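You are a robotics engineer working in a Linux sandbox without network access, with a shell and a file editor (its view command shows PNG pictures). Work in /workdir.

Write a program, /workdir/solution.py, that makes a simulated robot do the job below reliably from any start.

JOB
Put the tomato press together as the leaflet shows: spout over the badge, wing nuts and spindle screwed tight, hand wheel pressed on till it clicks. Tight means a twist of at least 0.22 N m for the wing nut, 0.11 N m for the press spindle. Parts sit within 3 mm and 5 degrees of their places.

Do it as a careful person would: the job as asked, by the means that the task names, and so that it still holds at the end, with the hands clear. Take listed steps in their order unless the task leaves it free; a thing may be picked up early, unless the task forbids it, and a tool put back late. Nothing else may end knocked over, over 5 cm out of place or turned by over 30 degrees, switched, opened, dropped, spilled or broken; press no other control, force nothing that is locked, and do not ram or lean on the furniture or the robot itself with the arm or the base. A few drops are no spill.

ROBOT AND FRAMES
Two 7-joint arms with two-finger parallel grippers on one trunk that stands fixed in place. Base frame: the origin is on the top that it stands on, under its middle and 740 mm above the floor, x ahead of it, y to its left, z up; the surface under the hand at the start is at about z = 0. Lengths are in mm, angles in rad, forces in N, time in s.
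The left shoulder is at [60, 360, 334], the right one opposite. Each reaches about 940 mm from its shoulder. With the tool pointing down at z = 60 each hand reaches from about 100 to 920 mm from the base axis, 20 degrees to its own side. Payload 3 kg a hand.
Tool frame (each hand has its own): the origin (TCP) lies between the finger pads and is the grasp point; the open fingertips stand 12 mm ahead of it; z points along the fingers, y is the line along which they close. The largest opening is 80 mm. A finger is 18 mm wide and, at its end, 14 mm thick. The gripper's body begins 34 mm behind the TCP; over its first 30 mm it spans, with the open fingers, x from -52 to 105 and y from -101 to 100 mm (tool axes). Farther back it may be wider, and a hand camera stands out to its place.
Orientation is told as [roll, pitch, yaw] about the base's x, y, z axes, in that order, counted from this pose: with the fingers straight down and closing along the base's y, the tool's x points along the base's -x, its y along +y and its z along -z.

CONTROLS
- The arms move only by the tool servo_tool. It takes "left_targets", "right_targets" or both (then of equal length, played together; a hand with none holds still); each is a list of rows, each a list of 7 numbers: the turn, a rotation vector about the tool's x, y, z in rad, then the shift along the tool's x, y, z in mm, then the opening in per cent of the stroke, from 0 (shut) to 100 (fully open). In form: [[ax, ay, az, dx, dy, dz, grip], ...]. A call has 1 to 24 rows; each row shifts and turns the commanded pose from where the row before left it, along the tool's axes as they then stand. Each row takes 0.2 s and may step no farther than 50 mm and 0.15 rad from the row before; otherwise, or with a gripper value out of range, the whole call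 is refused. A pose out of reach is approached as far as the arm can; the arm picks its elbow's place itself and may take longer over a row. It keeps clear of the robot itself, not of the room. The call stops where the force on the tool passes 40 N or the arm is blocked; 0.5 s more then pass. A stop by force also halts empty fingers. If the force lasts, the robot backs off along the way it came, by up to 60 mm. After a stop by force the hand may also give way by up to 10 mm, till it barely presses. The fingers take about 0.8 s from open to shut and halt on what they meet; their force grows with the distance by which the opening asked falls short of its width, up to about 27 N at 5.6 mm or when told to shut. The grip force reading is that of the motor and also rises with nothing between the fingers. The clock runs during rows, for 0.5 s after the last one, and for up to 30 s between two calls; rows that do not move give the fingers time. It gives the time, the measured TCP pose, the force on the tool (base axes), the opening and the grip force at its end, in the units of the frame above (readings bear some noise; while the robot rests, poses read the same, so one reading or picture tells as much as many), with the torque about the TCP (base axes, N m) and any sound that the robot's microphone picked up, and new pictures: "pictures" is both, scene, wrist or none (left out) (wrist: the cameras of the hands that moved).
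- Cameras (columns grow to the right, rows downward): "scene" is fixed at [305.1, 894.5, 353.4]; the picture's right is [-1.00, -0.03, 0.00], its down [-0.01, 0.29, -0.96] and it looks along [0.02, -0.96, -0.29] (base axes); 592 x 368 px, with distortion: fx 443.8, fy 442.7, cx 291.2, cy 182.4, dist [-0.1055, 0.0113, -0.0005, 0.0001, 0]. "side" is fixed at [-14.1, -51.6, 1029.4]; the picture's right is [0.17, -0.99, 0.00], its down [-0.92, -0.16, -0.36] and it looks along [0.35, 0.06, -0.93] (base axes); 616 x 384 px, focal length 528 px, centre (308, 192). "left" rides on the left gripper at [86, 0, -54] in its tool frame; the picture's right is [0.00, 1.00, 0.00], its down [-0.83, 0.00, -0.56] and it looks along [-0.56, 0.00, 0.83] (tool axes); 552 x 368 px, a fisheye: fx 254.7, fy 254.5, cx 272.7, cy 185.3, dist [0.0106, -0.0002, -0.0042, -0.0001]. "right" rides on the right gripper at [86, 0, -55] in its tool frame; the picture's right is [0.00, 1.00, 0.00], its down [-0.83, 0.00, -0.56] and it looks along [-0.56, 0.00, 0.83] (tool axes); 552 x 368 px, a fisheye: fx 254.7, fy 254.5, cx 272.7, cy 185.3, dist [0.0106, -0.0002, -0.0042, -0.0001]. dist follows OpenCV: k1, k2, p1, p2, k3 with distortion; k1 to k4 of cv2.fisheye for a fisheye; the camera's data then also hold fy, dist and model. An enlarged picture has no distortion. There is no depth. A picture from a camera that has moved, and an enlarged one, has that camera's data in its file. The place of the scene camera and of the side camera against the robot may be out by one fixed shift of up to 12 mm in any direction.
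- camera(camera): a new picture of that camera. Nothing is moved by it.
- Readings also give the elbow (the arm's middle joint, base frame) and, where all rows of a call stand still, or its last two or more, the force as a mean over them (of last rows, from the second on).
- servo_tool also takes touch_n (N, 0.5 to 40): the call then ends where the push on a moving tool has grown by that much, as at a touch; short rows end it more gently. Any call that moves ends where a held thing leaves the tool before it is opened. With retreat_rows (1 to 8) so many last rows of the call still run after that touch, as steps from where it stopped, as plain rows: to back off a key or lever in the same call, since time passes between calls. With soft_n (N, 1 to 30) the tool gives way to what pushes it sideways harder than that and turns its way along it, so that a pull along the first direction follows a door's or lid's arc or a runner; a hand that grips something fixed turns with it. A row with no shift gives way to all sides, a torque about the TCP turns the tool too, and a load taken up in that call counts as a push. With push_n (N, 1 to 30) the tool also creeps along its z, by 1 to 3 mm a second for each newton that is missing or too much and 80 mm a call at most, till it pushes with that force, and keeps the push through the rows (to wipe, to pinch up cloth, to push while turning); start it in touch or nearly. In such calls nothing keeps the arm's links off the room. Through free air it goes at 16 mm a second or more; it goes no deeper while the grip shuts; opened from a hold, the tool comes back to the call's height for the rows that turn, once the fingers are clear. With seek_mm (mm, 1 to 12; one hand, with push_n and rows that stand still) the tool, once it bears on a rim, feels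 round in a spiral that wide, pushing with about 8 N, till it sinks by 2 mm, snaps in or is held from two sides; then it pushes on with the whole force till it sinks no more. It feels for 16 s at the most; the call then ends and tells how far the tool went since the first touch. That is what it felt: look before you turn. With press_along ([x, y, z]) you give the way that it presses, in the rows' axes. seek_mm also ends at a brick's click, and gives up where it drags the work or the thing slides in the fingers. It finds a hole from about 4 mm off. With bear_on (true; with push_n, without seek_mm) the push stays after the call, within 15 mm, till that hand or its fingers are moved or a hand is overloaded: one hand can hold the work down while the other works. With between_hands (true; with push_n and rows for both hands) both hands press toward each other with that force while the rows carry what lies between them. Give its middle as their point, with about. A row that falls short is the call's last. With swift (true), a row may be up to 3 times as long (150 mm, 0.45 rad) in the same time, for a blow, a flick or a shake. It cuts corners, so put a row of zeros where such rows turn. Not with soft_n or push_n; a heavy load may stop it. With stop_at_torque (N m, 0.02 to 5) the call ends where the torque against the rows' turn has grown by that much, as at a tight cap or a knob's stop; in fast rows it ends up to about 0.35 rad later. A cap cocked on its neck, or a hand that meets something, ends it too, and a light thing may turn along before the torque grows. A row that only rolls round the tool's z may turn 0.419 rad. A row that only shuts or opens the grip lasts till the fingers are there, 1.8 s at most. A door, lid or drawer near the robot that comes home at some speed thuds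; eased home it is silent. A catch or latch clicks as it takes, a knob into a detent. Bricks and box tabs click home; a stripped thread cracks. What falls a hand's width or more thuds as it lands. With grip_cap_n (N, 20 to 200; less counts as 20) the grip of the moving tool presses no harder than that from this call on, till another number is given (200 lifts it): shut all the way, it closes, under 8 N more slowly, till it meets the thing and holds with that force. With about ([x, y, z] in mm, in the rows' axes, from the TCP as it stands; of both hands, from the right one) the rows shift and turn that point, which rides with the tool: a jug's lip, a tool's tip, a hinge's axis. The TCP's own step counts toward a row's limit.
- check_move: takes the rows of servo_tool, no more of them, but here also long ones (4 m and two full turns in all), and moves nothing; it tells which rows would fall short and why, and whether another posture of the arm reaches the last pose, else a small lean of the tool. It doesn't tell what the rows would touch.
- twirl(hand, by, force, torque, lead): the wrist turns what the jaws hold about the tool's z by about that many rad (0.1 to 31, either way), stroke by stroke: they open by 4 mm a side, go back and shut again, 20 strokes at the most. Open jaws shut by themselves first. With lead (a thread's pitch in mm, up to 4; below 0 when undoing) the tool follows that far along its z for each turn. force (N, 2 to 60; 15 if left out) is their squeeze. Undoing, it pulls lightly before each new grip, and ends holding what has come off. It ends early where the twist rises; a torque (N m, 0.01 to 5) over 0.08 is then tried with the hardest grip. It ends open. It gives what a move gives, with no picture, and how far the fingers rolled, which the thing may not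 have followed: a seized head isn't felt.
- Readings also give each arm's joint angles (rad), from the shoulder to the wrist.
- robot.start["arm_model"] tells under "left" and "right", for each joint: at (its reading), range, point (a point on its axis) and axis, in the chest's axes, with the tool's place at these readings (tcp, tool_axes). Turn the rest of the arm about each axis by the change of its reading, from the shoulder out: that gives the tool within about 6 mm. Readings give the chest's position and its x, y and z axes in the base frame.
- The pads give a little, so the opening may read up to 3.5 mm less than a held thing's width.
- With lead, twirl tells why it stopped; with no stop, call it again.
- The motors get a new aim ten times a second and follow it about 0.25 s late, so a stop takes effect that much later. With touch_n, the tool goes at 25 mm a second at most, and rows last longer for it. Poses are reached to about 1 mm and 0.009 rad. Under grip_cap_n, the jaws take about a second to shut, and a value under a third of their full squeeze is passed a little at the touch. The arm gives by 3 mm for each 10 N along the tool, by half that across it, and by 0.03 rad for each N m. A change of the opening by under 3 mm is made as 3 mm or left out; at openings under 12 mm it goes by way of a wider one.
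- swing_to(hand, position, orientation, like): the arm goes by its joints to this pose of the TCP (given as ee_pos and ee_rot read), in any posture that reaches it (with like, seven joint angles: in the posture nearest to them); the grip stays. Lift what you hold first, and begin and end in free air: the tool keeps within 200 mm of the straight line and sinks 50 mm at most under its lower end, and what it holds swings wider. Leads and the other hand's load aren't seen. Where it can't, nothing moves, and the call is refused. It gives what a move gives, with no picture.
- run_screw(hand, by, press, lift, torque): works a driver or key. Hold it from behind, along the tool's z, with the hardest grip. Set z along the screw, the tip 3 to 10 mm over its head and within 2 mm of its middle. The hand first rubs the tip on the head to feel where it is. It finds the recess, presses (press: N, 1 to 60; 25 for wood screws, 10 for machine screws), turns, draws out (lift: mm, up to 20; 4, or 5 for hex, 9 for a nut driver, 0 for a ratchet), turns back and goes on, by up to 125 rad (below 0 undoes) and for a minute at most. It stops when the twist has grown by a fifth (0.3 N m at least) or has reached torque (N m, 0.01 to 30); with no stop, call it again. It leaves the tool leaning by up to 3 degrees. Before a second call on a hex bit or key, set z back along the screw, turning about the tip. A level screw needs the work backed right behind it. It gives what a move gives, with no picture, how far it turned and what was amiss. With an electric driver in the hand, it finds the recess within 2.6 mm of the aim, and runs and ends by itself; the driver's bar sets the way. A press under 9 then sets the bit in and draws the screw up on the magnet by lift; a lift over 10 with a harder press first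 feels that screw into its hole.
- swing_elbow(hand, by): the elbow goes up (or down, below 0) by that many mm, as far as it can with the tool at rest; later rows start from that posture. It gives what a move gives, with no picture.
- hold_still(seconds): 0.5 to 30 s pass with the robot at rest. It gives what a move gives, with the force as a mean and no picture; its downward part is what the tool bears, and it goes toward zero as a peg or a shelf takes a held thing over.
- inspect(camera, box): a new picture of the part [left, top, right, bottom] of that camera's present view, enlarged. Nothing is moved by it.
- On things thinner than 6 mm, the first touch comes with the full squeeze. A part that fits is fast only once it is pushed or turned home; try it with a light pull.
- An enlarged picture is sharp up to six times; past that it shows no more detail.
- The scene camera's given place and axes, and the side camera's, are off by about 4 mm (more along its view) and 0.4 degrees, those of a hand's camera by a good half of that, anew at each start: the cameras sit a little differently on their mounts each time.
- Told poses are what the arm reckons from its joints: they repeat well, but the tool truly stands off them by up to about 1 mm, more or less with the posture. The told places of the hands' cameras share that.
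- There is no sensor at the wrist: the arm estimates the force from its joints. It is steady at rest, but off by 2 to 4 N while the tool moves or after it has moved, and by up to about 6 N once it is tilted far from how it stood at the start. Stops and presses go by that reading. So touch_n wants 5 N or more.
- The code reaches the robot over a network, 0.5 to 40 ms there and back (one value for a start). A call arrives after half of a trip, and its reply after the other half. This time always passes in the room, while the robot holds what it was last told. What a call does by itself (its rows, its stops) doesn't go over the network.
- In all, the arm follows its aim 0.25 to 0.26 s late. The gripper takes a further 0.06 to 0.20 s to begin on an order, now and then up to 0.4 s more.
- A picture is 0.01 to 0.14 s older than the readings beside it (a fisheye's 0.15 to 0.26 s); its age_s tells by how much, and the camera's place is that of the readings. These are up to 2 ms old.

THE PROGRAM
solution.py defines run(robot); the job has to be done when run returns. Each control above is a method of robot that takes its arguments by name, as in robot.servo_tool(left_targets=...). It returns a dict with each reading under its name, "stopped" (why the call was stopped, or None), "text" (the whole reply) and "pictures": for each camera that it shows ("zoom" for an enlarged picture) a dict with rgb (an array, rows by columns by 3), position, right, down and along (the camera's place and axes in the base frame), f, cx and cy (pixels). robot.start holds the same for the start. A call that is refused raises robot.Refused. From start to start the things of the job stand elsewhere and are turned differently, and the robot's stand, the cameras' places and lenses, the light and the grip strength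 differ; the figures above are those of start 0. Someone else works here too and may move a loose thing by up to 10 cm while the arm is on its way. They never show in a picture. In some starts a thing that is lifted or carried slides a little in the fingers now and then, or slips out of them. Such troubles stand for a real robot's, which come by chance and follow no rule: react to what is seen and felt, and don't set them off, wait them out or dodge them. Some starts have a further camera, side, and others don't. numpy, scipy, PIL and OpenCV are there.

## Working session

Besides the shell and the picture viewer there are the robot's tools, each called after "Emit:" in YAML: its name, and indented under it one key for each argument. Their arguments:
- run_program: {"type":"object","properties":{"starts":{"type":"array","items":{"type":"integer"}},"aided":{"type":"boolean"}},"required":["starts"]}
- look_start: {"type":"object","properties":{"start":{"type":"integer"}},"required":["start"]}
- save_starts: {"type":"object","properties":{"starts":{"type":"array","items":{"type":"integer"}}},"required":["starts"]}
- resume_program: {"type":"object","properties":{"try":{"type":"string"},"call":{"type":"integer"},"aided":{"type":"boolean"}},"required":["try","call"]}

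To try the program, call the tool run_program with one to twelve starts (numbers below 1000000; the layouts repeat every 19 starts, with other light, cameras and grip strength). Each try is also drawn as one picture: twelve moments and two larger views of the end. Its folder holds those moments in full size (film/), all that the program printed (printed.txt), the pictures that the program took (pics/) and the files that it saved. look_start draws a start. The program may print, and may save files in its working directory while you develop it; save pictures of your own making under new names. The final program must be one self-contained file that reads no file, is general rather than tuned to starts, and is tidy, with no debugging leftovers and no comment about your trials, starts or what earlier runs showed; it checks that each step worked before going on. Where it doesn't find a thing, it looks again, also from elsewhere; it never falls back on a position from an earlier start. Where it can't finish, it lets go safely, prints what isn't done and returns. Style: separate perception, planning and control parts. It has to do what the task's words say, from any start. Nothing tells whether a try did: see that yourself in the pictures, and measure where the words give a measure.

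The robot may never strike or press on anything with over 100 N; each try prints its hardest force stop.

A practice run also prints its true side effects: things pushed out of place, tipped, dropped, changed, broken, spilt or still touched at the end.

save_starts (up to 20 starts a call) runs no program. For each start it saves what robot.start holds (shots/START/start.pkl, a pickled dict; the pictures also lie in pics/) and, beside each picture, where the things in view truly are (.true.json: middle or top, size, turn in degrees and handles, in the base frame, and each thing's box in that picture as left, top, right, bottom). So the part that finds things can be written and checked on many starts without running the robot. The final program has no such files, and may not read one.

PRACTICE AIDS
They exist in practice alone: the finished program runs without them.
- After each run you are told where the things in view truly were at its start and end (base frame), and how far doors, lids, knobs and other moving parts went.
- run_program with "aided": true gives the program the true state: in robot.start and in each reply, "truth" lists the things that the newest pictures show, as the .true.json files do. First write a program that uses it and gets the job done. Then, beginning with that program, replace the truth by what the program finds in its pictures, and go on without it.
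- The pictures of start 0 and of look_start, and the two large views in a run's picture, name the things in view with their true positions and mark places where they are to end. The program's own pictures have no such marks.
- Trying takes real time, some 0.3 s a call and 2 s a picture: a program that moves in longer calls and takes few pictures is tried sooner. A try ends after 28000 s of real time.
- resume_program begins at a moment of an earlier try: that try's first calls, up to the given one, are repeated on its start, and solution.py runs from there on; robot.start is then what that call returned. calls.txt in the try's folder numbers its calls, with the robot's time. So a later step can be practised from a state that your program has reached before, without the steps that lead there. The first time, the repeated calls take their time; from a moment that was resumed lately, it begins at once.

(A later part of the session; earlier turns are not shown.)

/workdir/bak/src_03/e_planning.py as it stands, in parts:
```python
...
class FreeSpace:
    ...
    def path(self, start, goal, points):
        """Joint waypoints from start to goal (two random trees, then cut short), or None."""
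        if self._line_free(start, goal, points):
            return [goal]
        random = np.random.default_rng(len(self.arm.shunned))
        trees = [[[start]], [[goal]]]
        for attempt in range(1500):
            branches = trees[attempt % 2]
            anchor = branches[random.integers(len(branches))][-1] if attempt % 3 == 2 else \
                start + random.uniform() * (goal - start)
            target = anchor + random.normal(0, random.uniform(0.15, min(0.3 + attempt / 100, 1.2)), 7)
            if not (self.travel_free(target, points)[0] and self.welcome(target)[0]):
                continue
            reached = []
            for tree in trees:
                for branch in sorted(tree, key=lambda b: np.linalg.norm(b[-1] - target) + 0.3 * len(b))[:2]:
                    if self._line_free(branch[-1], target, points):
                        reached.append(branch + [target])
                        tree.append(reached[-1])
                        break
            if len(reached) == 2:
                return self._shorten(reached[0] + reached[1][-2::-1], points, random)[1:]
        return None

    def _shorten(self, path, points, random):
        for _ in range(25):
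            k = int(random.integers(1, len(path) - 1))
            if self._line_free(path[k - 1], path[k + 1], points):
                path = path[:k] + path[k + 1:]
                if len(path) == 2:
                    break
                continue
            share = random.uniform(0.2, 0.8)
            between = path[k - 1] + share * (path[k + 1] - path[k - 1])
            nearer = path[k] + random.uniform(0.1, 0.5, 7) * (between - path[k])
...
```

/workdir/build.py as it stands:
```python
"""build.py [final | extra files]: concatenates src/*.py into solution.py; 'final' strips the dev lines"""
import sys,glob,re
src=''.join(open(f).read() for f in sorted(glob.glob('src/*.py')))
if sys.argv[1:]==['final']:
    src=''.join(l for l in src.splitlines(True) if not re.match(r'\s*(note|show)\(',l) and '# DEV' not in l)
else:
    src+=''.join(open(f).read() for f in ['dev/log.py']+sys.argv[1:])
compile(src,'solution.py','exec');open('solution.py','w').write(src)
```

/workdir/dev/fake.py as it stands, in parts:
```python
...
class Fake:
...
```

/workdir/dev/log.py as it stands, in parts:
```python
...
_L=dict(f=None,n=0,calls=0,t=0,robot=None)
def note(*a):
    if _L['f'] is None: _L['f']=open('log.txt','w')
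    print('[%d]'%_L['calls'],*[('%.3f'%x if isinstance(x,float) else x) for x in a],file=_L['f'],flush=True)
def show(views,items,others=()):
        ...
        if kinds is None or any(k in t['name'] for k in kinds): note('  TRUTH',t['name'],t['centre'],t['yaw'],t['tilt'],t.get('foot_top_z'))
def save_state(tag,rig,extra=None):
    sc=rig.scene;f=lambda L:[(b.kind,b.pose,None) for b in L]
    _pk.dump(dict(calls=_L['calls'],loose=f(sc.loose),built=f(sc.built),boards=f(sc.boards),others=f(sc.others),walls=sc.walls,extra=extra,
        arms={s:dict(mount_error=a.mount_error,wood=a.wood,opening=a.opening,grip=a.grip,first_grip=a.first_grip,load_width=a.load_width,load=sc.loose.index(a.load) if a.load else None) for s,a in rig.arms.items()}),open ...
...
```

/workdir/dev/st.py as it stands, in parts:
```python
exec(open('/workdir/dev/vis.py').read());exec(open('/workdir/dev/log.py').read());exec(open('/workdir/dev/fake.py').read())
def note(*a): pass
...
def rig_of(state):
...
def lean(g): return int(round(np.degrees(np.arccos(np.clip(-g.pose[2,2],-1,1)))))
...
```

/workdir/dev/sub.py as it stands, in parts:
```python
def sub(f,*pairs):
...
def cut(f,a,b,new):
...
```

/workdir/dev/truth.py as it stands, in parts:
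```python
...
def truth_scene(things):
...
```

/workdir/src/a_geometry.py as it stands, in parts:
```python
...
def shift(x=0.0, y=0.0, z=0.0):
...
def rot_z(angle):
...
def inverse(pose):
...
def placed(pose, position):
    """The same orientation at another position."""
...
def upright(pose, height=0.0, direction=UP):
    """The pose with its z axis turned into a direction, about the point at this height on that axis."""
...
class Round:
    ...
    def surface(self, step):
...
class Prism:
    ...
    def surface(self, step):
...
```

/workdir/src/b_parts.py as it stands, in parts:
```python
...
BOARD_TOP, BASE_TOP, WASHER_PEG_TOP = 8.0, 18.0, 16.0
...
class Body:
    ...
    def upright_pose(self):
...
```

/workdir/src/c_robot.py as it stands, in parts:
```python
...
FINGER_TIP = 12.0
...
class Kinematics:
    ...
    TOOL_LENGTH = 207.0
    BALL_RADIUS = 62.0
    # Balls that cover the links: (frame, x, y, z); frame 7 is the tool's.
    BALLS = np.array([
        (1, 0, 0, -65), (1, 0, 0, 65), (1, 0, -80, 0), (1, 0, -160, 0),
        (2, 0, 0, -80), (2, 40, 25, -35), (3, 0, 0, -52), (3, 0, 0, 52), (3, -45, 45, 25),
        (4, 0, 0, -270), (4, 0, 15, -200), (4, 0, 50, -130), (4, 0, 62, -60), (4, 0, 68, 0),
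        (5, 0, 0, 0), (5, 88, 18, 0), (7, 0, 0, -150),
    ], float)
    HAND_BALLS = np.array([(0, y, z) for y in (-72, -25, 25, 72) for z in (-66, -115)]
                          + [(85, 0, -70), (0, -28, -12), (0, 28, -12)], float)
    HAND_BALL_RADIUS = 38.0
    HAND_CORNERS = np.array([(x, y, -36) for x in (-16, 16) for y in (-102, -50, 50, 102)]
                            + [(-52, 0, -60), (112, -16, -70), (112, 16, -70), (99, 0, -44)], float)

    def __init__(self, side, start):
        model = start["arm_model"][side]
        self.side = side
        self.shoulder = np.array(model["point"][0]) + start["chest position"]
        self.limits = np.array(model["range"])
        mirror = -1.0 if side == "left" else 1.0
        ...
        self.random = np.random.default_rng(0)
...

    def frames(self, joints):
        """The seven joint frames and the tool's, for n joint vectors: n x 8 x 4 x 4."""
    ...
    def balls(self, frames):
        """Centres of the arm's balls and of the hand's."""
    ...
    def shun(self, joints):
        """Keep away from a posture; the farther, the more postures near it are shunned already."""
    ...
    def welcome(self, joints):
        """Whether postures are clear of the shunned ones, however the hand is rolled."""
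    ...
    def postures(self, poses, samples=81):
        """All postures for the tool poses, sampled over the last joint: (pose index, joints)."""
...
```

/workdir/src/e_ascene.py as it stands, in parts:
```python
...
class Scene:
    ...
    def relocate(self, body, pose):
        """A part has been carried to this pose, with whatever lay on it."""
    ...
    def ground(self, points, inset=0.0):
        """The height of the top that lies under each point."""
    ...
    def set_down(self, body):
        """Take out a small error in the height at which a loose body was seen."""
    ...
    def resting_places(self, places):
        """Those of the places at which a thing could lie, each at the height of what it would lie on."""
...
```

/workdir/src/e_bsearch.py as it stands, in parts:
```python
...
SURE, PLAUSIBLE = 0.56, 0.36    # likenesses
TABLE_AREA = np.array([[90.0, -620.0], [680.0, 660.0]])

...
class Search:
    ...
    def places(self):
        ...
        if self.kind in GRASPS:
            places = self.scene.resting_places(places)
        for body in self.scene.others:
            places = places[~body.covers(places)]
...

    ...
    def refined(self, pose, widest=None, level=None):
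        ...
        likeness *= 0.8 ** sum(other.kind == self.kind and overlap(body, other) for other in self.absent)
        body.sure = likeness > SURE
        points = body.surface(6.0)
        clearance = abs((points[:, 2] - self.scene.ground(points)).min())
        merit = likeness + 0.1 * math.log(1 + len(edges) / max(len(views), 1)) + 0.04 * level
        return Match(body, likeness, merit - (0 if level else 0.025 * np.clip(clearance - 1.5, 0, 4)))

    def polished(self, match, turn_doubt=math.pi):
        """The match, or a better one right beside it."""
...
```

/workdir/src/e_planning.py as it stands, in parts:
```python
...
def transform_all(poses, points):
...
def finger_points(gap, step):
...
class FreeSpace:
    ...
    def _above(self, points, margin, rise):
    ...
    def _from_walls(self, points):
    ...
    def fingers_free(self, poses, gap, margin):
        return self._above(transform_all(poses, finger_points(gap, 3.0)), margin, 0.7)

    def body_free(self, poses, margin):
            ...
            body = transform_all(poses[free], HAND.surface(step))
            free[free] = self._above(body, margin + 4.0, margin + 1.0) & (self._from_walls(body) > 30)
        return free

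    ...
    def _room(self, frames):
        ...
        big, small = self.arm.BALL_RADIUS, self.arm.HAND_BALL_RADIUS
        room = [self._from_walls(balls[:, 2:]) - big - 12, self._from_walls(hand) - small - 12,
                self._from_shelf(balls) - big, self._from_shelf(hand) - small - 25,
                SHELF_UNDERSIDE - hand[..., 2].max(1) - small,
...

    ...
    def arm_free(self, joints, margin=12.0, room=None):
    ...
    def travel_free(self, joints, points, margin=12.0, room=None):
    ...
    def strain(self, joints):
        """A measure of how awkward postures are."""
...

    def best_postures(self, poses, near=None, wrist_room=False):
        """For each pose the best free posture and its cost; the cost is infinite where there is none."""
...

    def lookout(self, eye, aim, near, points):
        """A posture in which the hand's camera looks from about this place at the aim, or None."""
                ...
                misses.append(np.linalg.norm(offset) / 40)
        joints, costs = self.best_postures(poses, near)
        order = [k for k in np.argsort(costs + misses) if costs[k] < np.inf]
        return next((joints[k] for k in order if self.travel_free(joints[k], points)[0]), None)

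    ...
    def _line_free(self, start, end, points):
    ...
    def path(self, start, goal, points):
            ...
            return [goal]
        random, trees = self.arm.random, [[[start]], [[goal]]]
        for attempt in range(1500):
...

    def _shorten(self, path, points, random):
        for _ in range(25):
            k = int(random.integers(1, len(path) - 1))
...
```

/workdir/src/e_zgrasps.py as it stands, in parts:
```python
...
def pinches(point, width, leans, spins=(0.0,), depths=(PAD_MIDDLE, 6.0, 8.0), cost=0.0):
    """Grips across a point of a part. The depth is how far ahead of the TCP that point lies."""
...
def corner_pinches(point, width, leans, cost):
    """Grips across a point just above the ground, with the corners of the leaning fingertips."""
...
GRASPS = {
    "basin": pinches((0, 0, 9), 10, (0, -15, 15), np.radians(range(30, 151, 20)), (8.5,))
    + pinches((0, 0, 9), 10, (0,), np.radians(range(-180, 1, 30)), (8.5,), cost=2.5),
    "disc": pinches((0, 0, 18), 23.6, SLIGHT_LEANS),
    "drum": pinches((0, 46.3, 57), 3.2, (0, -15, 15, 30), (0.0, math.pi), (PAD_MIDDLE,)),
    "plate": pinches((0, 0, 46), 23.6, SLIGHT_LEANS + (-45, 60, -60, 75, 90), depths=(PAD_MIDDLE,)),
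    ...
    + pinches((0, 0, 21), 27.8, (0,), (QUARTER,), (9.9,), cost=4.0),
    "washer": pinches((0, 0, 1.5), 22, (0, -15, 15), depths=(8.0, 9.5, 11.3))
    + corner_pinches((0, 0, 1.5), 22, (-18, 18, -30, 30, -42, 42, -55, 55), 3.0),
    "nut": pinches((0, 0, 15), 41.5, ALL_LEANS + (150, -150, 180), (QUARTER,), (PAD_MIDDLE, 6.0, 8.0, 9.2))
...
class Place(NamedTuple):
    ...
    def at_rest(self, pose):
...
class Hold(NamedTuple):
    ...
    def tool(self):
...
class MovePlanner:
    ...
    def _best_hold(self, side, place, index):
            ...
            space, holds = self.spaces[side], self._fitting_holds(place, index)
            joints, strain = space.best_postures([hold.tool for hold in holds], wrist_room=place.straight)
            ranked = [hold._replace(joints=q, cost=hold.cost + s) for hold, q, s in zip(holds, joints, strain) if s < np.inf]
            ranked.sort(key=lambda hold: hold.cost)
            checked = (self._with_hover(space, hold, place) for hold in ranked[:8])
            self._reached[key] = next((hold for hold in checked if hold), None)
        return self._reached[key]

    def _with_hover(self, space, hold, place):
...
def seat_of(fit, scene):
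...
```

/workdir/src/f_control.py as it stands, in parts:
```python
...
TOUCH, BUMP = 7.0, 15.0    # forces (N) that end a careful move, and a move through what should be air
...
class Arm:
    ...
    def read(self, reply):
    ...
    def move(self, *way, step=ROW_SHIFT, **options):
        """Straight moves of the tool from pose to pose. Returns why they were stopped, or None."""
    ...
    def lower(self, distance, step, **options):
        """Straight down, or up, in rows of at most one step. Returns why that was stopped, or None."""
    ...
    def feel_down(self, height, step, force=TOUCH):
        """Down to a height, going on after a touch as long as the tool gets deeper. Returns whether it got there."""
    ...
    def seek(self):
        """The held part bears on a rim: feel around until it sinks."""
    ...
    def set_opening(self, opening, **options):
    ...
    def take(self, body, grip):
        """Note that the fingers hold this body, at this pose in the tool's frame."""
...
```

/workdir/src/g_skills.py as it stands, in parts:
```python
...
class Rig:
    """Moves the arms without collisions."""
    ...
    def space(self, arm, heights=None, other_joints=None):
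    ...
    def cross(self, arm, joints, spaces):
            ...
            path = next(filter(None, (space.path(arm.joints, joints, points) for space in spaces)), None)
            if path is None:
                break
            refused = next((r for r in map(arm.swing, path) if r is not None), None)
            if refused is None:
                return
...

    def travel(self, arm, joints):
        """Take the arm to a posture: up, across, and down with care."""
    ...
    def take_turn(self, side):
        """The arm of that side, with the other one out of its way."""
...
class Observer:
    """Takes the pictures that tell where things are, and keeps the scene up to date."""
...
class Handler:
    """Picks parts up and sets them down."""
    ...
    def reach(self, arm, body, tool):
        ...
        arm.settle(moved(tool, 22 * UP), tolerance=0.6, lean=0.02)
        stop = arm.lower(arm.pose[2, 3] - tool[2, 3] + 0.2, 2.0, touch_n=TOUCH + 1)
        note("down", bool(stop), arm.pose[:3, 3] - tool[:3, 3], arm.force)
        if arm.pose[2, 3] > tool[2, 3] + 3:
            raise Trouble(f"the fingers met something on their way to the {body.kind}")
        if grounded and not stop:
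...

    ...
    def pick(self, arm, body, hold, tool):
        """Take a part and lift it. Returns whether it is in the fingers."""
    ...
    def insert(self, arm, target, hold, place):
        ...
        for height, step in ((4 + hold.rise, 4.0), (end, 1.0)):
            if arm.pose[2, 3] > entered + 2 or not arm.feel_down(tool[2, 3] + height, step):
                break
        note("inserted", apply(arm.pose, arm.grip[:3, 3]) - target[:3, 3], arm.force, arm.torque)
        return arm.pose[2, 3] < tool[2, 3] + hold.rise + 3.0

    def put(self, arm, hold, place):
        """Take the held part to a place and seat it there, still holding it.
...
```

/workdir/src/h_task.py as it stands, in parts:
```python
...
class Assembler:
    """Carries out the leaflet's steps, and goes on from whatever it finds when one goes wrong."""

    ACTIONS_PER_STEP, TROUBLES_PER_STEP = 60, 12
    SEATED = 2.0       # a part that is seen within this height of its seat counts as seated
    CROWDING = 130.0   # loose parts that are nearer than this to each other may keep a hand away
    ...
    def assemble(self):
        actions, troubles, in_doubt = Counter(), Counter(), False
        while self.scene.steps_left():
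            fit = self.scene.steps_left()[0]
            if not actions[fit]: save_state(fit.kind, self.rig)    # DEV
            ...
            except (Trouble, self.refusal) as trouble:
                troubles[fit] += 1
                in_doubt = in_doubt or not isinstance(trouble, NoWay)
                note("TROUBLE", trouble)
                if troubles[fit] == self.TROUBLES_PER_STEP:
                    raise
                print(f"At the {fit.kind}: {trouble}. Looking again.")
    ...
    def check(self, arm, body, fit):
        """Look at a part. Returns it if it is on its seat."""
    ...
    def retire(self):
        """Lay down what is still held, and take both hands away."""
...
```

```bash
cd /workdir; cat > dev/e1.py <<'E'
exec(open('dev/sub.py').read())
P='src/e_planning.py'
# walls
sub(P,'''        return self._above(transform_all(poses, finger_points(gap, 3.0)), margin, 0.7)''',
'''        points = transform_all(poses, finger_points(gap, 3.0))
        return self._above(points, margin, 0.7) & (self._from_walls(points) > margin)''',
'(self._from_walls(body) > 30)','(self._from_walls(body) > 15)',
'''        room = [self._from_walls(balls[:, 2:]) - big - 12, self._from_walls(hand) - small - 12,
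''','''        room = [self._from_walls(balls[:, 2:]) - big - 12, self._from_walls(hand[:, :-2]) - small - 12,
                self._from_walls(transform_all(frames[:, 7], self.arm.FINGER_CORNERS)) / 4 + 4.5,
''')
sub('src/c_robot.py','''    def __init__(self, side, start):
        model''','''    FINGER_CORNERS = np.array([(x, y, FINGER_TIP) for x in (-9, 9) for y in (-54, 54)], float)

    def __init__(self, side, start):
        model''')
s=open('src/c_robot.py').read().replace('], float)\n\n    FINGER_CORNERS','], float)\n    FINGER_CORNERS');open('src/c_robot.py','w').write(s)
# postures
cut(P,'    def best_postures(','    def lookout(','''    def ranked_postures(self, poses, costs, near=None, wrist_room=False):
        """The free postures for poses of the given costs, the best first: (index of the pose, joints, cost).
        Those that are much like an earlier one are left out."""
        if not len(poses):
            return
        index, joints = self.arm.postures(poses)
        keep = (np.abs(joints[:, [0, 2, 4]]) < 2.2).all(1)
        keep[keep] = self.arm_free(joints[keep], 8.0, 5.0) & self.arm.welcome(joints[keep])
        index, joints = index[keep], joints[keep]
        costs = np.array(costs)[index] + self.strain(joints)
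        if wrist_room:
            costs += 3.0 * np.abs(joints[:, 6] - self.arm.stroke_start)
        if near is not None:
            costs += 0.15 * np.linalg.norm(joints - near, axis=1)
        while (costs < np.inf).any():
            k = np.argmin(costs)
            yield index[k], joints[k], costs[k]
            alike = np.linalg.norm((joints - joints[k]) * [1, 1, 1, 1, 0.5, 1, 0.2], axis=1) < 0.35
            costs[alike & (index == index[k])] = np.inf
            costs[alike] += 0.5

''')
sub(P,'''        joints, costs = self.best_postures(poses, near)
        order = [k for k in np.argsort(costs + misses) if costs[k] < np.inf]
        return next((joints[k] for k in order if self.travel_free(joints[k], points)[0]), None)''',
'''        ranked = itertools.islice(self.ranked_postures(poses, misses, near), 20)
        return next((joints for _, joints, _ in ranked if self.travel_free(joints, points)[0]), None)''')
sub('src/e_zgrasps.py','''            joints, strain = space.best_postures([hold.tool for hold in holds], wrist_room=place.straight)
            ranked = [hold._replace(joints=q, cost=hold.cost + s) for hold, q, s in zip(holds, joints, strain) if s < np.inf]
            ranked.sort(key=lambda hold: hold.cost)
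            checked = (self._with_hover(space, hold, place) for hold in ranked[:8])
''','''            ranked = space.ranked_postures([h.tool for h in holds], [h.cost for h in holds], wrist_room=place.straight)
            checked = (self._with_hover(space, holds[k]._replace(joints=joints, cost=cost), place)
                       for k, joints, cost in itertools.islice(ranked, 10))
''','''    "washer": pinches((0, 0, 1.5), 22, (0, -15, 15), depths=(8.0, 9.5, 11.3))
    + corner_pinches((0, 0, 1.5), 22, (-18, 18, -30, 30, -42, 42, -55, 55), 3.0),''','''    "washer": pinches((0, 0, 1.5), 22, (0, -15, 15), depths=(8.0, 9.5))
    + pinches((0, 0, 1.5), 22, (0,), depths=(11.3,), cost=3.0)
    + corner_pinches((0, 0, 1.5), 22, (-18, 18, -30, 30, -42, 42, -55, 55), 4.0),''')
cut(P,'        random, trees = self.arm.random','    def _shorten(','''        trees = [[[start]], [[goal]]]
        for attempt in range(1200):
            growing, other = trees[attempt % 2], trees[1 - attempt % 2]
            anchor = growing[self.arm.random.integers(len(growing))][-1] if attempt % 3 else \\
                start + self.arm.random.uniform() * (goal - start)
            branch = self._grown(growing, anchor, min(0.3 + attempt / 60, 1.2), points)
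            for facing in self._nearest(other, branch[-1]) if branch else ():
                if self._line_free(facing[-1], branch[-1], points):
                    path = branch + facing[::-1]
                    return self._shorten(path[::-1] if attempt % 2 else path, points)[1:]
        return None

    @staticmethod
    def _nearest(tree, joints):
        return sorted(tree, key=lambda branch: np.linalg.norm((branch[-1] - joints)[:6]) + 0.1 * len(branch))[:2]

    def _grown(self, tree, anchor, spread, points):
        """Add a branch that leads toward a random posture around the anchor. Returns it, or None."""
        target = anchor + self.arm.random.normal(0, self.arm.random.uniform(0.15, spread), 7)
        target = np.clip(target, *(self.arm.limits + [0.06, -0.06]).T)
        branch = self._nearest(tree, target)[0]
        ends = branch[-1] + np.array([[1.0], [0.6], [0.3]]) * (target - branch[-1])
        for end in ends[self.travel_free(ends, points) & self.arm.welcome(ends)]:
            if self._line_free(branch[-1], end, points):
                tree.append(branch + [end])
                return tree[-1]
        return None

''')
sub(P,'''    def _shorten(self, path, points, random):
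        for _ in range(25):''','''    def _shorten(self, path, points):
        random = self.arm.random
        for _ in range(10 + 5 * len(path)):''')
G='src/g_skills.py'
sub(G,'''            if path is None:
                break
''','''            if path is None:
                arm.model.shun(joints)
                break
''','''        stop = arm.lower(arm.pose[2, 3] - tool[2, 3] + 0.2, 2.0, touch_n=TOUCH + 1)
''','''        stop = arm.lower(arm.pose[2, 3] - tool[2, 3] + 0.2, 2.0, touch_n=TOUCH + 1)
        if arm.pose[2, 3] > tool[2, 3] + 2:
            stop = not arm.feel_down(tool[2, 3], 1.0)
''','''            if arm.pose[2, 3] > entered + 2 or not arm.feel_down(tool[2, 3] + height, step):
                break
''','''            if arm.pose[2, 3] > entered + 2:
                break
            if not arm.feel_down(tool[2, 3] + height, step):
                if arm.pose[2, 3] < tool[2, 3] + hold.rise + 6:
                    break
                arm.seek()
''')
S='src/e_bsearch.py'
sub(S,'''        body.sure = likeness > SURE
        points = body.surface(6.0)
''','''        points = body.surface(6.0)
        if self.kind in GRASPS:
            sunk = (np.minimum(self.scene.ground(points, 4.0), BASE_TOP) - points[:, 2]).max()
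            likeness *= 1 - 0.06 * np.clip(sunk - 5, 0, 8)
        body.sure = likeness > SURE
''','[[90.0, -620.0], [680.0, 660.0]]','[[90.0, -680.0], [740.0, 660.0]]',
'''            places = self.scene.resting_places(places)
''','''            places = self.scene.resting_places(places)
''')
H='src/h_task.py'
sub(H,'''    ACTIONS_PER_STEP, TROUBLES_PER_STEP = 60, 12
''','''    ACTIONS_PER_STEP, TROUBLES_OF_A_KIND = 60, 4
    PATIENCE = 2400.0  # seconds of computing after which no more trouble is looked into
''','''                troubles[fit] += 1
''','''                troubles[fit, str(trouble)] += 1
''','''                if troubles[fit] == self.TROUBLES_PER_STEP:
''','''                if troubles[fit, str(trouble)] == self.TROUBLES_OF_A_KIND or time.process_time() > deadline:
''','''        actions, troubles, in_doubt = Counter(), Counter(), False
''','''        actions, troubles, in_doubt = Counter(), Counter(), False
        deadline = time.process_time() + self.PATIENCE
''')
sub('dev/log.py',"print('[%d]'%_L['calls'],","print('[%d]'%_L['calls'],","def save_state(tag,rig,extra=None):\n","def save_state(tag,rig,extra=None):\n    import resource;note('CPU',tag,round(_tm.process_time()),'rss',resource.getrusage(0).ru_maxrss//1024,_tm.strftime('%H:%M:%S'))\n")
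E
python3 dev/e1.py; sed -n 1,25p src/a_geometry.py; grep -n "best_postures" -r src dev/st.py dev/p6.py; grep -v '^$' src/d_vision.py | sed -n 1,75p
```

```text
import copy
import functools
import itertools
import math
from collections import Counter
from typing import NamedTuple

import cv2
import numpy as np
from scipy.spatial.transform import Rotation


# ======================================================================================
# Geometry: rigid transforms (4 x 4 matrices, mm) and simple solids
# ======================================================================================

UP = np.array([0.0, 0.0, 1.0])


def shift(x=0.0, y=0.0, z=0.0):
    pose = np.eye(4)
    pose[:3, 3] = x, y, z
    return pose


# ======================================================================================
# Perception I: pictures, and fitting a part's edges to them
# ======================================================================================
def camera_pose(picture):
    axes = np.column_stack([picture["right"], picture["down"], picture["along"]])
    pose = shift(*picture["position"])
    pose[:3, :3] = Rotation.from_matrix(axes).as_matrix()
    return pose
def look_up(image, pixels):
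    """Bilinear samples of an image; zero outside it."""
    flat = pixels.reshape(-1, 2).astype(np.float32)
    padded = np.pad(flat, ((0, -len(flat) % 512 + 512), (0, 0))).reshape(-1, 512, 2)
    values = cv2.remap(image, padded, None, cv2.INTER_LINEAR)
    return values.reshape(-1, *image.shape[2:])[:len(flat)].reshape(*pixels.shape[:-1], *image.shape[2:])
class View:
    """A picture without distortion, with its camera and the things known to block its sight."""
    def __init__(self, rgb, pose, focal, centre, blockers=()):
        self.rgb, self.pose, self.focal, self.centre = rgb, pose, focal, np.array(centre, float)
        self.blockers = list(blockers)
        self.size = np.array(rgb.shape[1::-1])
        smooth = cv2.GaussianBlur(rgb.astype(np.float32), (0, 0), 1.0)
        gx, gy = (cv2.Sobel(smooth, cv2.CV_32F, *order, scale=1 / 8) for order in ((1, 0), (0, 1)))
        tensor = np.stack([(gx * gx).mean(2), (gx * gy).mean(2), (gy * gy).mean(2)], -1)
        grain = np.percentile(np.sqrt(tensor[::3, ::3, 0] + tensor[::3, ::3, 2]), 40)
        brightness = cv2.GaussianBlur(smooth.mean(2), (0, 0), 4.0)
        self.tensor = tensor / ((0.012 * brightness + 1.5 * grain + 0.05) ** 2)[..., None]
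        self.chroma = -np.diff(np.log(smooth + 4), axis=2)    # red against green, green against blue
        self.wood = np.zeros(2)                               # the chroma of the table in this camera
    @property
    def eye(self):
        return self.pose[:3, 3]
    def project(self, points):
        local = (points - self.eye) @ self.pose[:3, :3]
        return local[..., :2] / np.maximum(local[..., 2:], 1.0) * self.focal + self.centre
    def rays(self, pixels):
        flat = (np.asarray(pixels, float) - self.centre) / self.focal
        return unit(np.concatenate([flat, np.ones_like(flat[..., :1])], -1) @ self.pose[:3, :3].T)
    def shows(self, points, border=3):
        pixels = self.project(points)
        return ((pixels > border) & (pixels < self.size - 1 - border)).all(-1)
    def pixel_size(self, point):
        return np.linalg.norm(point - self.eye) / self.focal
    def edge_strength(self, pixels, direction):
        """0 to 1: how clearly an edge runs through each pixel in the given direction."""
        return directed_strength(look_up(self.tensor, pixels), direction[..., 0], direction[..., 1])
    def layers(self):
        """The strength of edges in eight directions."""
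        return [(255 * directed_strength(self.tensor, math.cos(a), math.sin(a)) ** 2).astype(np.uint8)
                for a in circle_of(8) / 2]
    def edge_maps(self, tolerance):
        """For each direction: how much an edge within the tolerance (in pixels) stands out against
        edges of other directions. Also gives the scale of the maps."""
        block, width = max(1, int(tolerance / 1.5)), 2 * int(round(0.8 * tolerance)) + 1
        grown = [cv2.dilate(layer, np.ones((width, width), np.uint8))[::block, ::block] for layer in self.layers]
        maps = np.array([cv2.GaussianBlur(g.astype(np.float32), (0, 0), 0.6 * tolerance / block) for g in grown])
        return (maps - 0.8 * maps.mean(0)) / 255, 1 / block
    def tint(self, name, points):
        """0 to 1: how clearly the picture has the named colour where the points show."""
        red, yellow = np.moveaxis(look_up(self.chroma, self.project(points)) - self.wood, -1, 0)
        excess = {"red": red - 0.12, "brass": yellow - 0.13 - np.abs(red + 0.03), "grey": np.minimum(-0.1 - red, -yellow)}
        return np.clip(excess[name] / 0.1, 0, 1)
def directed_strength(tensor, c, s):
    xx, xy, yy = np.moveaxis(tensor, -1, 0)
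    along = np.maximum(xx * c * c + 2 * xy * c * s + yy * s * s, 0)
    excess = np.maximum(np.sqrt(np.maximum(xx + yy - along, 0)) - 1.5 * np.sqrt(along), 0)
    return excess / (excess + 1.0)
def hidden_by(shape, pose, points, eye):
    """Which points the shape at this pose hides from the eye."""
    to_local = inverse(pose)
    points, eye = apply(to_local, points), apply(to_local, eye)
    directions = unit(eye - points)
    with np.errstate(divide="ignore", invalid="ignore"):
        bounds = (np.stack([shape.low - 0.5, shape.high + 0.5])[:, None] - points) / directions
    first = np.maximum(bounds.min(0).max(1), 0.8)
```

```bash
cd /workdir; sed -i 's/^import math$/import math\nimport time/' src/a_geometry.py; python3 build.py; head -c 600 dev/vis.py; cat > dev/dry.py <<'E'
"""dry.py layouts... [j=seed]: plans and travels the whole job on the kinematic fake, perception left out"""
import os;os.environ['OMP_NUM_THREADS']=os.environ['OPENBLAS_NUM_THREADS']='1'
exec(open('/workdir/dev/st.py').read());exec(open('/workdir/dev/truth.py').read())
def save_state(*a): pass
def dry(name,seed=0):
    R=np.random.default_rng(seed);T0=time.process_time();out=[]
    if '/' in name: r,rig=rig_of(name);sc=rig.scene
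    else:
        r=Fake(int(name));sc=truth_scene(r.start['truth']);rig=Rig(r,sc)
        for b in sc.built: b.pose=placed(upright(b.pose),[*b.pose[:2,3],0])
        for b in sc.loose:
            if seed and b.kind not in('sleeve','washer'):
                m=b.middle;b.pose=shift(*(m+[*R.normal(0,2,2),0]))@rot_z(R.normal(0,.06))@shift(*-m)@b.pose
            sc.set_down(b)
    A=Assembler(r);A.scene,A.rig=sc,rig;A.observer=O=Observer(rig);A.handler=H=Handler(rig,O)
    def examine(arm,body): body.examined=True
    def survey(w): out.append('SURVEY')
    O.examine=examine;O.survey=survey
    def carry(body,move):
        arm=rig.take_turn(move.side)
        if not arm.load:
            arm.set_opening(move.pick.opening);rig.travel(arm,move.pick.hover);body.examined=True
            arm.set_opening(move.pick.grasp.width);arm.take(body,inverse(move.pick.grasp.pose))
        rig.travel(arm,move.put.hover);sc.relocate(body,move.place.at_rest(move.put.part))
        out.append('%s:%s%d'%(body.kind[:4],move.side[0],lean(move.pick.grasp))+('' if move.place.support in sc.built else '>')+('!%.0f'%move.cost if move.cost>9 else ''))
        return arm
    def let_go(arm,hold): arm.load=None;arm.set_opening(hold.opening)
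    def drive_home(arm,body,fit,hold,height):
        fast=body.snug or not fit.thread;body.snug=True;arm.load=None
        body.pose=placed(body.upright_pose@rot_z(R.uniform(0,3)),seat_of(fit,sc)[:3,3]);return A.check(arm,body,fit) if fast else None
    def approach(arm,body,hold,keep_upright=False):
        arm.set_opening(hold.opening);rig.travel(arm,hold.hover);return hold.tool
    A.carry=carry;H.let_go=let_go;H.centre=lambda a:None;A.drive_home=drive_home;H.approach=approach;H.reach=lambda *a:None;H.close_on=lambda *a:True
    import builtins
    globals()['print']=lambda *a,**k:out.append('['+' '.join(map(str,a))+']')
    try: A.assemble();A.retire();res='ok'
    except Trouble as t: res='FAIL '+str(t)
    del globals()['print']
    print(name,seed,res,'%.0fs'%(time.process_time()-T0),' '.join(o for o in out if '>' in o or '!' in o or '[' in o or 'SUR' in o),flush=True)
if __name__=='__main__':
    seeds=[int(a[2:]) for a in sys.argv[1:] if a[:2]=='j='] or [0]
    for s in seeds:
        for a in sys.argv[1:]:
            if a[:2]!='j=': dry(a,s)
E
(timeout 500 python3 dev/dry.py 042_start87/state_0056* 11 0 1 2 3 4 5 7 8 > /tmp/a.txt 2>&1 &  timeout 500 python3 dev/dry.py 042_start82/state_0056* 6 9 10 12 13 14 15 16 17 18 > /tmp/b.txt 2>&1; wait); cut -c1-420 /tmp/a.txt /tmp/b.txt
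```

```text
import glob,sys,json,pickle,time
sys.path.insert(0,'/workdir/dev');sys.path.insert(0,'/workdir')
import util,mont
exec(''.join(open(f).read() for f in sorted(glob.glob('/workdir/src/*.py'))))
np.set_printoptions(suppress=True,linewidth=200,precision=3)
def view_of(f,fix=np.eye(4)):
    c=util.load(f);return View(c['rgb'],camera_pose(c)@fix,c['f'],(c['cx']-.5,c['cy']-.5))
def draw(v,items,scale=1.,gain=None,crop=None):
    im=v.rgb[:,:,::-1].astype(np.float32);g=gain or 200/np.percentile(im,97)
    im=cv2.resize(np.clip(255*(im*g/255)**0.75,0,255).astype(np.uint8),None,fx=scale,fy=scale,interpo042_start87/state_0056* 0 ok 35s disc:l45> nut:r46>!9 nut:r59>!10 spin:r62>
11 0 ok 38s disc:l30> nut:r45> nut:l75> spin:r50> whee:r45>
0 0 ok 74s disc:l30> nut:l90> nut:r90> nut:r60> nut:r60>!9 spin:l90> spin:r60>
1 0 ok 37s disc:l30> nut:r90> nut:r60> nut:r75>!10 spin:r75>
2 0 ok 35s disc:l30> nut:r60> nut:r65>!10 spin:r75>
3 0 ok 35s nut:r60> nut:r60> spin:l90> spin:r75>
4 0 ok 39s disc:l30> nut:l60> nut:r75> spin:r62>
5 0 ok 37s disc:l30> nut:r45> nut:r45>!10 spin:r75>
7 0 ok 33s nut:r60> nut:l60> spin:l90> spin:l75>
8 0 ok 51s nut:r90> nut:r60>!9 spin:r90> spin:r75>
042_start82/state_0056* 0 ok 36s nut:r89> nut:r44> nut:r60> spin:r92> spin:r77>
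6 0 ok 33s nut:r45> nut:r81> spin:r90> spin:r75>
9 0 ok 84s nut:l105>!10 nut:r60> nut:l90>!11 spin:r50>
10 0 ok 32s disc:l30> nut:r90>!9 nut:l75>!10 spin:r75>
12 0 ok 44s nut:r75> nut:l75> spin:l75> spin:r75>
13 0 ok 59s disc:l45> nut:l90> nut:l60> nut:l75>!10 spin:r75> whee:r45>
14 0 ok 131s disc:l30> nut:l90> nut:r60>!9 nut:l121> nut:r90>!11 spin:r62>
15 0 ok 40s disc:l30> butt:l90> nut:l75> nut:r60> spin:r75>
```

```bash
cd /workdir; (timeout 500 python3 dev/dry.py 16 18 > /tmp/a.txt 2>&1 &  timeout 500 python3 dev/dry.py 17 > /tmp/b.txt 2>&1; wait); cut -c1-420 /tmp/a.txt /tmp/b.txt; python3 build.py final; python3 -m pyflakes solution.py 2>&1 | head; awk 'length>125' solution.py | wc -l; wc solution.py; grep -n "note(\|show(\|save_state\|dump_survey\|Counted" solution.py | head; python3 build.py; cp -r src bak/src_09
```

```text
16 0 ok 87s nut:r45> nut:r122>!10 nut:r90>!11 spin:l75>
18 0 ok 30s disc:l30> nut:r60> nut:l51>!10 spin:l75>
17 0 ok 38s nut:r62>!11 nut:r62> spin:r75>
python3.13: No module named pyflakes
4
  3027  18017 151495 solution.py
```

Emit:
run_program:
  starts: [99,102,106,111,112,113]

```text
start 99: the program ran to its end; ended at 595 s after 438 calls; force stops 0; side effects: none; picture: runs/043_start99/film.png
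truly, at the start (base frame, mm): press base middle [297.0, 58.0, 78.0], turned -95.0 degrees; juice basin middle [401.0, 410.0, 21.0], turned -90.0 degrees; draining disc middle [257.0, 415.0, 19.0], turned -90.0 degrees; pierced drum middle [415.0, 255.0, 41.0], turned -90.0 degrees; pressing plate middle [270.0, 260.0, 40.0], turned -90.0 degrees; thrust button middle [205.0, -130.0, 12.0], turned 98.0 degrees; press crossbar middle [430.0, -200.0, 20.0], turned -90.0 degrees; column sleeve middle [360.0, -100.0, 63.0], turned -90.0 degrees; washer middle [270.0, -95.0, 18.0], turned -90.0 degrees; column sleeve middle [360.0, -155.0, 63.0], turned -90.0 degrees; washer middle [270.0, -145.0, 18.0], turned -90.0 degrees; wing nut middle [226.0, -172.0, 16.0], turned 0.0 degrees; wing nut middle [310.0, -250.0, 16.0], turned -136.0 degrees; press spindle middle [232.0, -210.0, 20.0], turned -165.0 degrees; hand wheel middle [337.0, -328.0, 22.0], turned -112.0 degrees; press leaflet middle [614.0, 76.0, 133.0], turned -95.0 degrees
truly, at the end (base frame, mm): press base middle [297.0, 58.0, 78.0], turned -95.0 degrees; juice basin middle [285.0, 59.0, 31.0], turned -95.0 degrees; draining disc middle [612.0, 346.0, 11.0], turned 29.0 degrees; pierced drum middle [415.0, 255.0, 41.0], turned -90.0 degrees; pressing plate middle [270.0, 260.0, 40.0], turned -90.0 degrees; thrust button middle [205.0, -130.0, 12.0], turned 98.0 degrees; press crossbar middle [430.0, -200.0, 20.0], turned -90.0 degrees; column sleeve middle [360.0, -100.0, 63.0], turned -90.0 degrees; washer middle [270.0, -95.0, 18.0], turned -90.0 degrees; column sleeve middle [360.0, -155.0, 63.0], turned -90.0 degrees; washer middle [270.0, -145.0, 18.0], turned -90.0 degrees; wing nut middle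 [226.0, -172.0, 16.0], turned 0.0 degrees; wing nut middle [310.0, -250.0, 16.0], turned -136.0 degrees; press spindle middle [232.0, -210.0, 20.0], turned -165.0 degrees; hand wheel middle [337.0, -328.0, 22.0], turned -112.0 degrees
At the disc: the disc slipped out of the fingers. Looking again.
At the disc: no way was found to take the disc to its place. Looking again.
At the disc: no way was found to take the disc to its place. Looking again.
At the disc: no way was found to take the disc to its place. Looking again.
Stopped, as no way was found to take the disc to its place. Not done: disc, drum, plate, button, sleeve, sleeve, crossbar, washer, washer, nut, nut, spindle, wheel.

start 102: the program ran to its end; ended at 3031 s after 1682 calls; force stops 0; side effects: none; picture: runs/043_start102/film.png
truly, at the start (base frame, mm): press base middle [283.0, 59.0, 78.0], turned -88.0 degrees; juice basin middle [484.0, 405.0, 21.0], turned 106.0 degrees; draining disc middle [301.0, 434.0, 19.0], turned -63.0 degrees; pierced drum middle [436.0, 207.0, 41.0], turned 59.0 degrees; pressing plate middle [282.0, 279.0, 40.0], turned -72.0 degrees; thrust button middle [249.0, -325.0, 15.0], turned -126.0 degrees; press crossbar middle [441.0, -321.0, 20.0], turned -101.0 degrees; column sleeve middle [360.0, -100.0, 63.0], turned -90.0 degrees; washer middle [270.0, -95.0, 18.0], turned -90.0 degrees; column sleeve middle [360.0, -155.0, 63.0], turned -90.0 degrees; washer middle [270.0, -145.0, 18.0], turned -90.0 degrees; wing nut middle [315.0, -149.0, 16.0], turned -75.0 degrees; wing nut middle [418.0, -138.0, 16.0], turned 116.0 degrees; press spindle middle [246.0, -246.0, 20.0], turned -41.0 degrees; hand wheel middle [332.0, -346.0,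 14.0], turned -73.0 degrees; press leaflet middle [623.0, 26.0, 133.0], turned -91.0 degrees
truly, at the end (base frame, mm): press base middle [282.0, 60.0, 78.0], turned -88.0 degrees; juice basin middle [271.0, 60.0, 31.0], turned -90.0 degrees; draining disc middle [284.0, 60.0, 33.0], turned -170.0 degrees; pierced drum middle [283.0, 60.0, 55.0], turned 91.0 degrees; pressing plate middle [284.0, 59.0, 76.0], turned 32.0 degrees; thrust button middle [284.0, 59.0, 107.0], turned -97.0 degrees; press crossbar middle [284.0, 59.0, 140.0], turned -88.0 degrees; column sleeve middle [287.0, -22.0, 73.0], turned -9.0 degrees; washer middle [280.0, 142.0, 145.0], turned -75.0 degrees; column sleeve middle [280.0, 142.0, 73.0], turned -172.0 degrees; washer middle [286.0, -23.0, 145.0], turned -127.0 degrees; wing nut middle [286.0, -22.0, 157.0], turned -136.0 degrees; wing nut middle [280.0, 142.0, 157.0], turned 77.0 degrees; press spindle middle [284.0, 59.0, 153.0], turned 80.0 degrees; hand wheel middle [284.0, 59.0, 188.0], turned -13.0 degrees
At the basin: the basin slipped out of the fingers. Looking again.
At the disc: the disc slipped out of the fingers. Looking again.
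At the button: the button slipped out of the fingers. Looking again.
At the nut: the nut slipped out of the fingers. Looking again.
At the nut: the nut slipped out of the fingers. Looking again.
At the nut: the fingers do not close on the nut as they should. Looking again.
The press is put together.

start 106: the program ran to its end; ended at 3683 s after 1986 calls; force stops 1, the hardest at 40 N; side effects: none; picture: runs/043_start106/film.png
truly, at the start (base frame, mm): press base middle [199.0, 115.0, 78.0], turned 94.0 degrees; juice basin middle [351.0, 450.0, 21.0], turned 85.0 degrees; draining disc middle [207.0, 465.0, 19.0], turned -90.0 degrees; pierced drum middle [374.0, 321.0, 41.0], turned -93.0 degrees; pressing plate middle [209.0, 295.0, 40.0], turned 121.0 degrees; thrust button middle [176.0, -209.0, 15.0], turned 118.0 degrees; press crossbar middle [380.0, -150.0, 20.0], turned -90.0 degrees; column sleeve middle [310.0, -50.0, 63.0], turned -90.0 degrees; washer middle [220.0, -45.0, 18.0], turned -90.0 degrees; column sleeve middle [310.0, -105.0, 63.0], turned -90.0 degrees; washer middle [220.0, -95.0, 18.0], turned -90.0 degrees; wing nut middle [176.0, -133.0, 16.0], turned 101.0 degrees; wing nut middle [221.0, -163.0, 16.0], turned 120.0 degrees; press spindle middle [277.0, -192.0, 20.0], turned -129.0 degrees; hand wheel middle [296.0, -300.0, 18.0], turned -46.0 degrees; press leaflet middle [566.0, 152.0, 133.0], turned -92.0 degrees
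truly, at the end (base frame, mm): press base middle [199.0, 115.0, 78.0], turned 93.0 degrees; juice basin middle [210.0, 116.0, 31.0], turned 93.0 degrees; draining disc middle [198.0, 115.0, 33.0], turned 38.0 degrees; pierced drum middle [198.0, 115.0, 55.0], turned -3.0 degrees; pressing plate middle [198.0, 116.0, 76.0], turned 146.0 degrees; thrust button middle [198.0, 116.0, 107.0], turned 22.0 degrees; press crossbar middle [199.0, 114.0, 140.0], turned -87.0 degrees; column sleeve middle [194.0, 197.0, 73.0], turned -177.0 degrees; washer middle [194.0, 196.0, 145.0], turned -31.0 degrees; column sleeve middle [204.0, 33.0, 73.0], turned 145.0 degrees; washer middle [204.0, 34.0, 145.0], turned 137.0 degrees; wing nut middle [204.0, 33.0, 157.0], turned 37.0 degrees; wing nut middle [194.0, 197.0, 157.0], turned -71.0 degrees; press spindle middle [199.0, 114.0, 153.0], turned 12.0 degrees; hand wheel middle [324.0, 126.0, 28.0], turned -179.0 degrees
At the nut: the nut slipped out of the fingers. Looking again.
At the wheel: the right arm was stopped: stopped (right hand): the held thing left the tool; the commanded pose is now the measured one. Looking again.
At the wheel: the wheel slipped out of the fingers. Looking again.
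At the wheel: the right hand was stopped on its way. Looking again.
At the wheel: the wheel is not where it was. Looking again.
At the wheel: the wheel is not where it was. Looking again.
At the wheel: no wheel is at hand. Looking again.
At the wheel: the wheel is not where it was. Looking again.
At the wheel: the right arm was stopped: stopped (right hand): the arm was blocked (upper arm on something outside); the commanded pose is now the measured one. Looking again.
At the wheel: the right arm finds no way to where it is needed. Looking again.
At the wheel: the right arm finds no way to where it is needed. Looking again.
At the wheel: the right arm finds no way to where it is needed. Looking again.
Stopped, as the right arm finds no way to where it is needed. Not done: wheel.

start 111: the program ran to its end; ended at 2403 s after 1400 calls; force stops 2, the hardest at 40 N; side effects: none; picture: runs/043_start111/film.png
truly, at the start (base frame, mm): press base middle [218.0, 72.0, 78.0], turned -17.0 degrees; juice basin middle [475.0, 410.0, 21.0], turned 111.0 degrees; draining disc middle [257.0, 415.0, 19.0], turned -90.0 degrees; pierced drum middle [423.0, 199.0, 41.0], turned -35.0 degrees; pressing plate middle [270.0, 260.0, 40.0], turned -90.0 degrees; thrust button middle [211.0, -139.0, 11.0], turned -69.0 degrees; press crossbar middle [469.0, -298.0, 18.0], turned 92.0 degrees; column sleeve middle [360.0, -100.0, 63.0], turned -90.0 degrees; washer middle [270.0, -95.0, 18.0], turned -90.0 degrees; column sleeve middle [360.0, -155.0, 63.0], turned -90.0 degrees; washer middle [270.0, -145.0, 18.0], turned -90.0 degrees; wing nut middle [236.0, -215.0, 16.0], turned 110.0 degrees; wing nut middle [223.0, -59.0, 8.0], turned 173.0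 degrees; press spindle middle [293.0, -192.0, 20.0], turned -64.0 degrees; hand wheel middle [346.0, -313.0, 22.0], turned -19.0 degrees; press leaflet middle [620.0, 40.0, 133.0], turned -92.0 degrees
truly, at the end (base frame, mm): press base middle [219.0, 72.0, 78.0], turned -17.0 degrees; juice basin middle [215.0, 61.0, 31.0], turned -17.0 degrees; draining disc middle [218.0, 73.0, 33.0], turned -26.0 degrees; pierced drum middle [219.0, 72.0, 55.0], turned 88.0 degrees; pressing plate middle [219.0, 72.0, 76.0], turned -93.0 degrees; thrust button middle [219.0, 72.0, 107.0], turned 51.0 degrees; press crossbar middle [219.0, 72.0, 140.0], turned 163.0 degrees; column sleeve middle [298.0, 48.0, 73.0], turned 159.0 degrees; washer middle [297.0, 48.0, 145.0], turned -136.0 degrees; column sleeve middle [141.0, 98.0, 73.0], turned -142.0 degrees; washer middle [140.0, 97.0, 146.0], turned 114.0 degrees; wing nut middle [214.0, -218.0, 8.0], turned 132.0 degrees; wing nut middle [297.0, 48.0, 157.0], turned -126.0 degrees; press spindle middle [294.0, -210.0, 20.0], turned -89.0 degrees; hand wheel middle [348.0, -316.0, 22.0], turned -18.0 degrees
At the basin: the basin slipped out of the fingers. Looking again.
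At the plate: the plate slipped out of the fingers. Looking again.
At the washer: the washer does not go into its place. Looking again.
At the nut: the nut slipped out of the fingers. Looking again.
At the nut: the nut is not where it was. Looking again.
At the nut: no way was found to take the nut to its place. Looking again.
At the nut: no way was found to take the nut to its place. Looking again.
At the nut: no way was found to take the nut to its place. Looking again.
Stopped, as no way was found to take the nut to its place. Not done: nut, spindle, wheel.

start 112: the program ran to its end; ended at 3027 s after 1767 calls; force stops 0; side effects: none; picture: runs/043_start112/film.png
truly, at the start (base frame, mm): press base middle [327.0, 112.0, 78.0], turned 88.0 degrees; juice basin middle [452.0, 459.0, 21.0], turned 81.0 degrees; draining disc middle [257.0, 465.0, 19.0], turned -90.0 degrees; pierced drum middle [415.0, 305.0, 41.0], turned -90.0 degrees; pressing plate middle [270.0, 310.0, 40.0], turned -90.0 degrees; thrust button middle [251.0, -245.0, 15.0], turned -97.0 degrees; press crossbar middle [423.0, -160.0, 20.0], turned -97.0 degrees; column sleeve middle [366.0, -52.0, 63.0], turned -97.0 degrees; washer middle [277.0, -37.0, 18.0], turned -97.0 degrees; column sleeve middle [359.0, -107.0, 63.0], turned -97.0 degrees; washer middle [271.0, -86.0, 18.0], turned -97.0 degrees; wing nut middle [293.0, -162.0, 16.0], turned 172.0 degrees; wing nut middle [352.0, -15.0, 9.0], turned -3.0 degrees; press spindle middle [369.0, -147.0, 20.0], turned 136.0 degrees; hand wheel middle [309.0, -246.0, 22.0], turned 169.0 degrees; press leaflet middle [607.0, 126.0, 133.0], turned -88.0 degrees
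truly, at the end (base frame, mm): press base middle [327.0, 112.0, 78.0], turned 88.0 degrees; juice basin middle [338.0, 113.0, 31.0], turned 88.0 degrees; draining disc middle [326.0, 113.0, 33.0], turned -72.0 degrees; pierced drum middle [326.0, 112.0, 55.0], turned -104.0 degrees; pressing plate middle [326.0, 112.0, 76.0], turned -108.0 degrees; thrust button middle [325.0, 112.0, 107.0], turned -66.0 degrees; press crossbar middle [326.0, 113.0, 140.0], turned -92.0 degrees; column sleeve middle [330.0, 194.0, 73.0], turned 97.0 degrees; washer middle [330.0, 194.0, 145.0], turned -160.0 degrees; column sleeve middle [323.0, 29.0, 73.0], turned -83.0 degrees; washer middle [322.0, 30.0, 145.0], turned -77.0 degrees; wing nut middle [323.0, 30.0, 157.0], turned -119.0 degrees; wing nut middle [329.0, 194.0, 157.0], turned -120.0 degrees; press spindle middle [326.0, 113.0, 153.0], turned -30.0 degrees; hand wheel middle [326.0, 113.0, 188.0], turned -137.0 degrees
At the disc: the disc is not where it was. Looking again.
At the drum: the drum slipped out of the fingers. Looking again.
At the washer: the washer slipped out of the fingers. Looking again.
At the nut: the fingers do not close on the nut as they should. Looking again.
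At the nut: the nut is not where it was. Looking again.
The press is put together.

start 113: the program ran to its end; ended at 2445 s after 1337 calls; force stops 0; side effects: none; picture: runs/043_start113/film.png
truly, at the start (base frame, mm): press base middle [295.0, 73.0, 78.0], turned 11.0 degrees; juice basin middle [411.0, 415.0, 21.0], turned -91.0 degrees; draining disc middle [267.0, 423.0, 19.0], turned -91.0 degrees; pierced drum middle [415.0, 245.0, 41.0], turned -174.0 degrees; pressing plate middle [270.0, 247.0, 40.0], turned -28.0 degrees; thrust button middle [324.0, -105.0, 15.0], turned 176.0 degrees; press crossbar middle [430.0, -200.0, 20.0], turned -90.0 degrees; column sleeve middle [360.0, -100.0, 63.0], turned -90.0 degrees; washer middle [270.0, -95.0, 18.0], turned -90.0 degrees; column sleeve middle [360.0, -155.0, 63.0], turned -90.0 degrees; washer middle [270.0, -145.0, 18.0], turned -90.0 degrees; wing nut middle [321.0, -154.0, 16.0], turned -108.0 degrees; wing nut middle [217.0, -248.0, 9.0], turned 72.0 degrees; press spindle middle [269.0, -264.0, 20.0], turned 8.0 degrees; hand wheel middle [362.0, -289.0, 22.0], turned 0.0 degrees; press leaflet middle [621.0, 77.0, 133.0], turned -90.0 degrees
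truly, at the end (base frame, mm): press base middle [295.0, 73.0, 78.0], turned 11.0 degrees; juice basin middle [297.0, 61.0, 31.0], turned 11.0 degrees; draining disc middle [295.0, 73.0, 33.0], turned -37.0 degrees; pierced drum middle [295.0, 73.0, 55.0], turned 156.0 degrees; pressing plate middle [295.0, 73.0, 76.0], turned 13.0 degrees; thrust button middle [295.0, 73.0, 107.0], turned 31.0 degrees; press crossbar middle [295.0, 73.0, 140.0], turned 11.0 degrees; column sleeve middle [376.0, 89.0, 73.0], turned -6.0 degrees; washer middle [376.0, 89.0, 145.0], turned 91.0 degrees; column sleeve middle [214.0, 58.0, 73.0], turned -68.0 degrees; washer middle [214.0, 58.0, 145.0], turned 75.0 degrees; wing nut middle [375.0, 89.0, 157.0], turned 65.0 degrees; wing nut middle [214.0, 58.0, 157.0], turned 64.0 degrees; press spindle middle [295.0, 73.0, 153.0], turned -54.0 degrees; hand wheel middle [295.0, 73.0, 188.0], turned 104.0 degrees
The press is put together.
```

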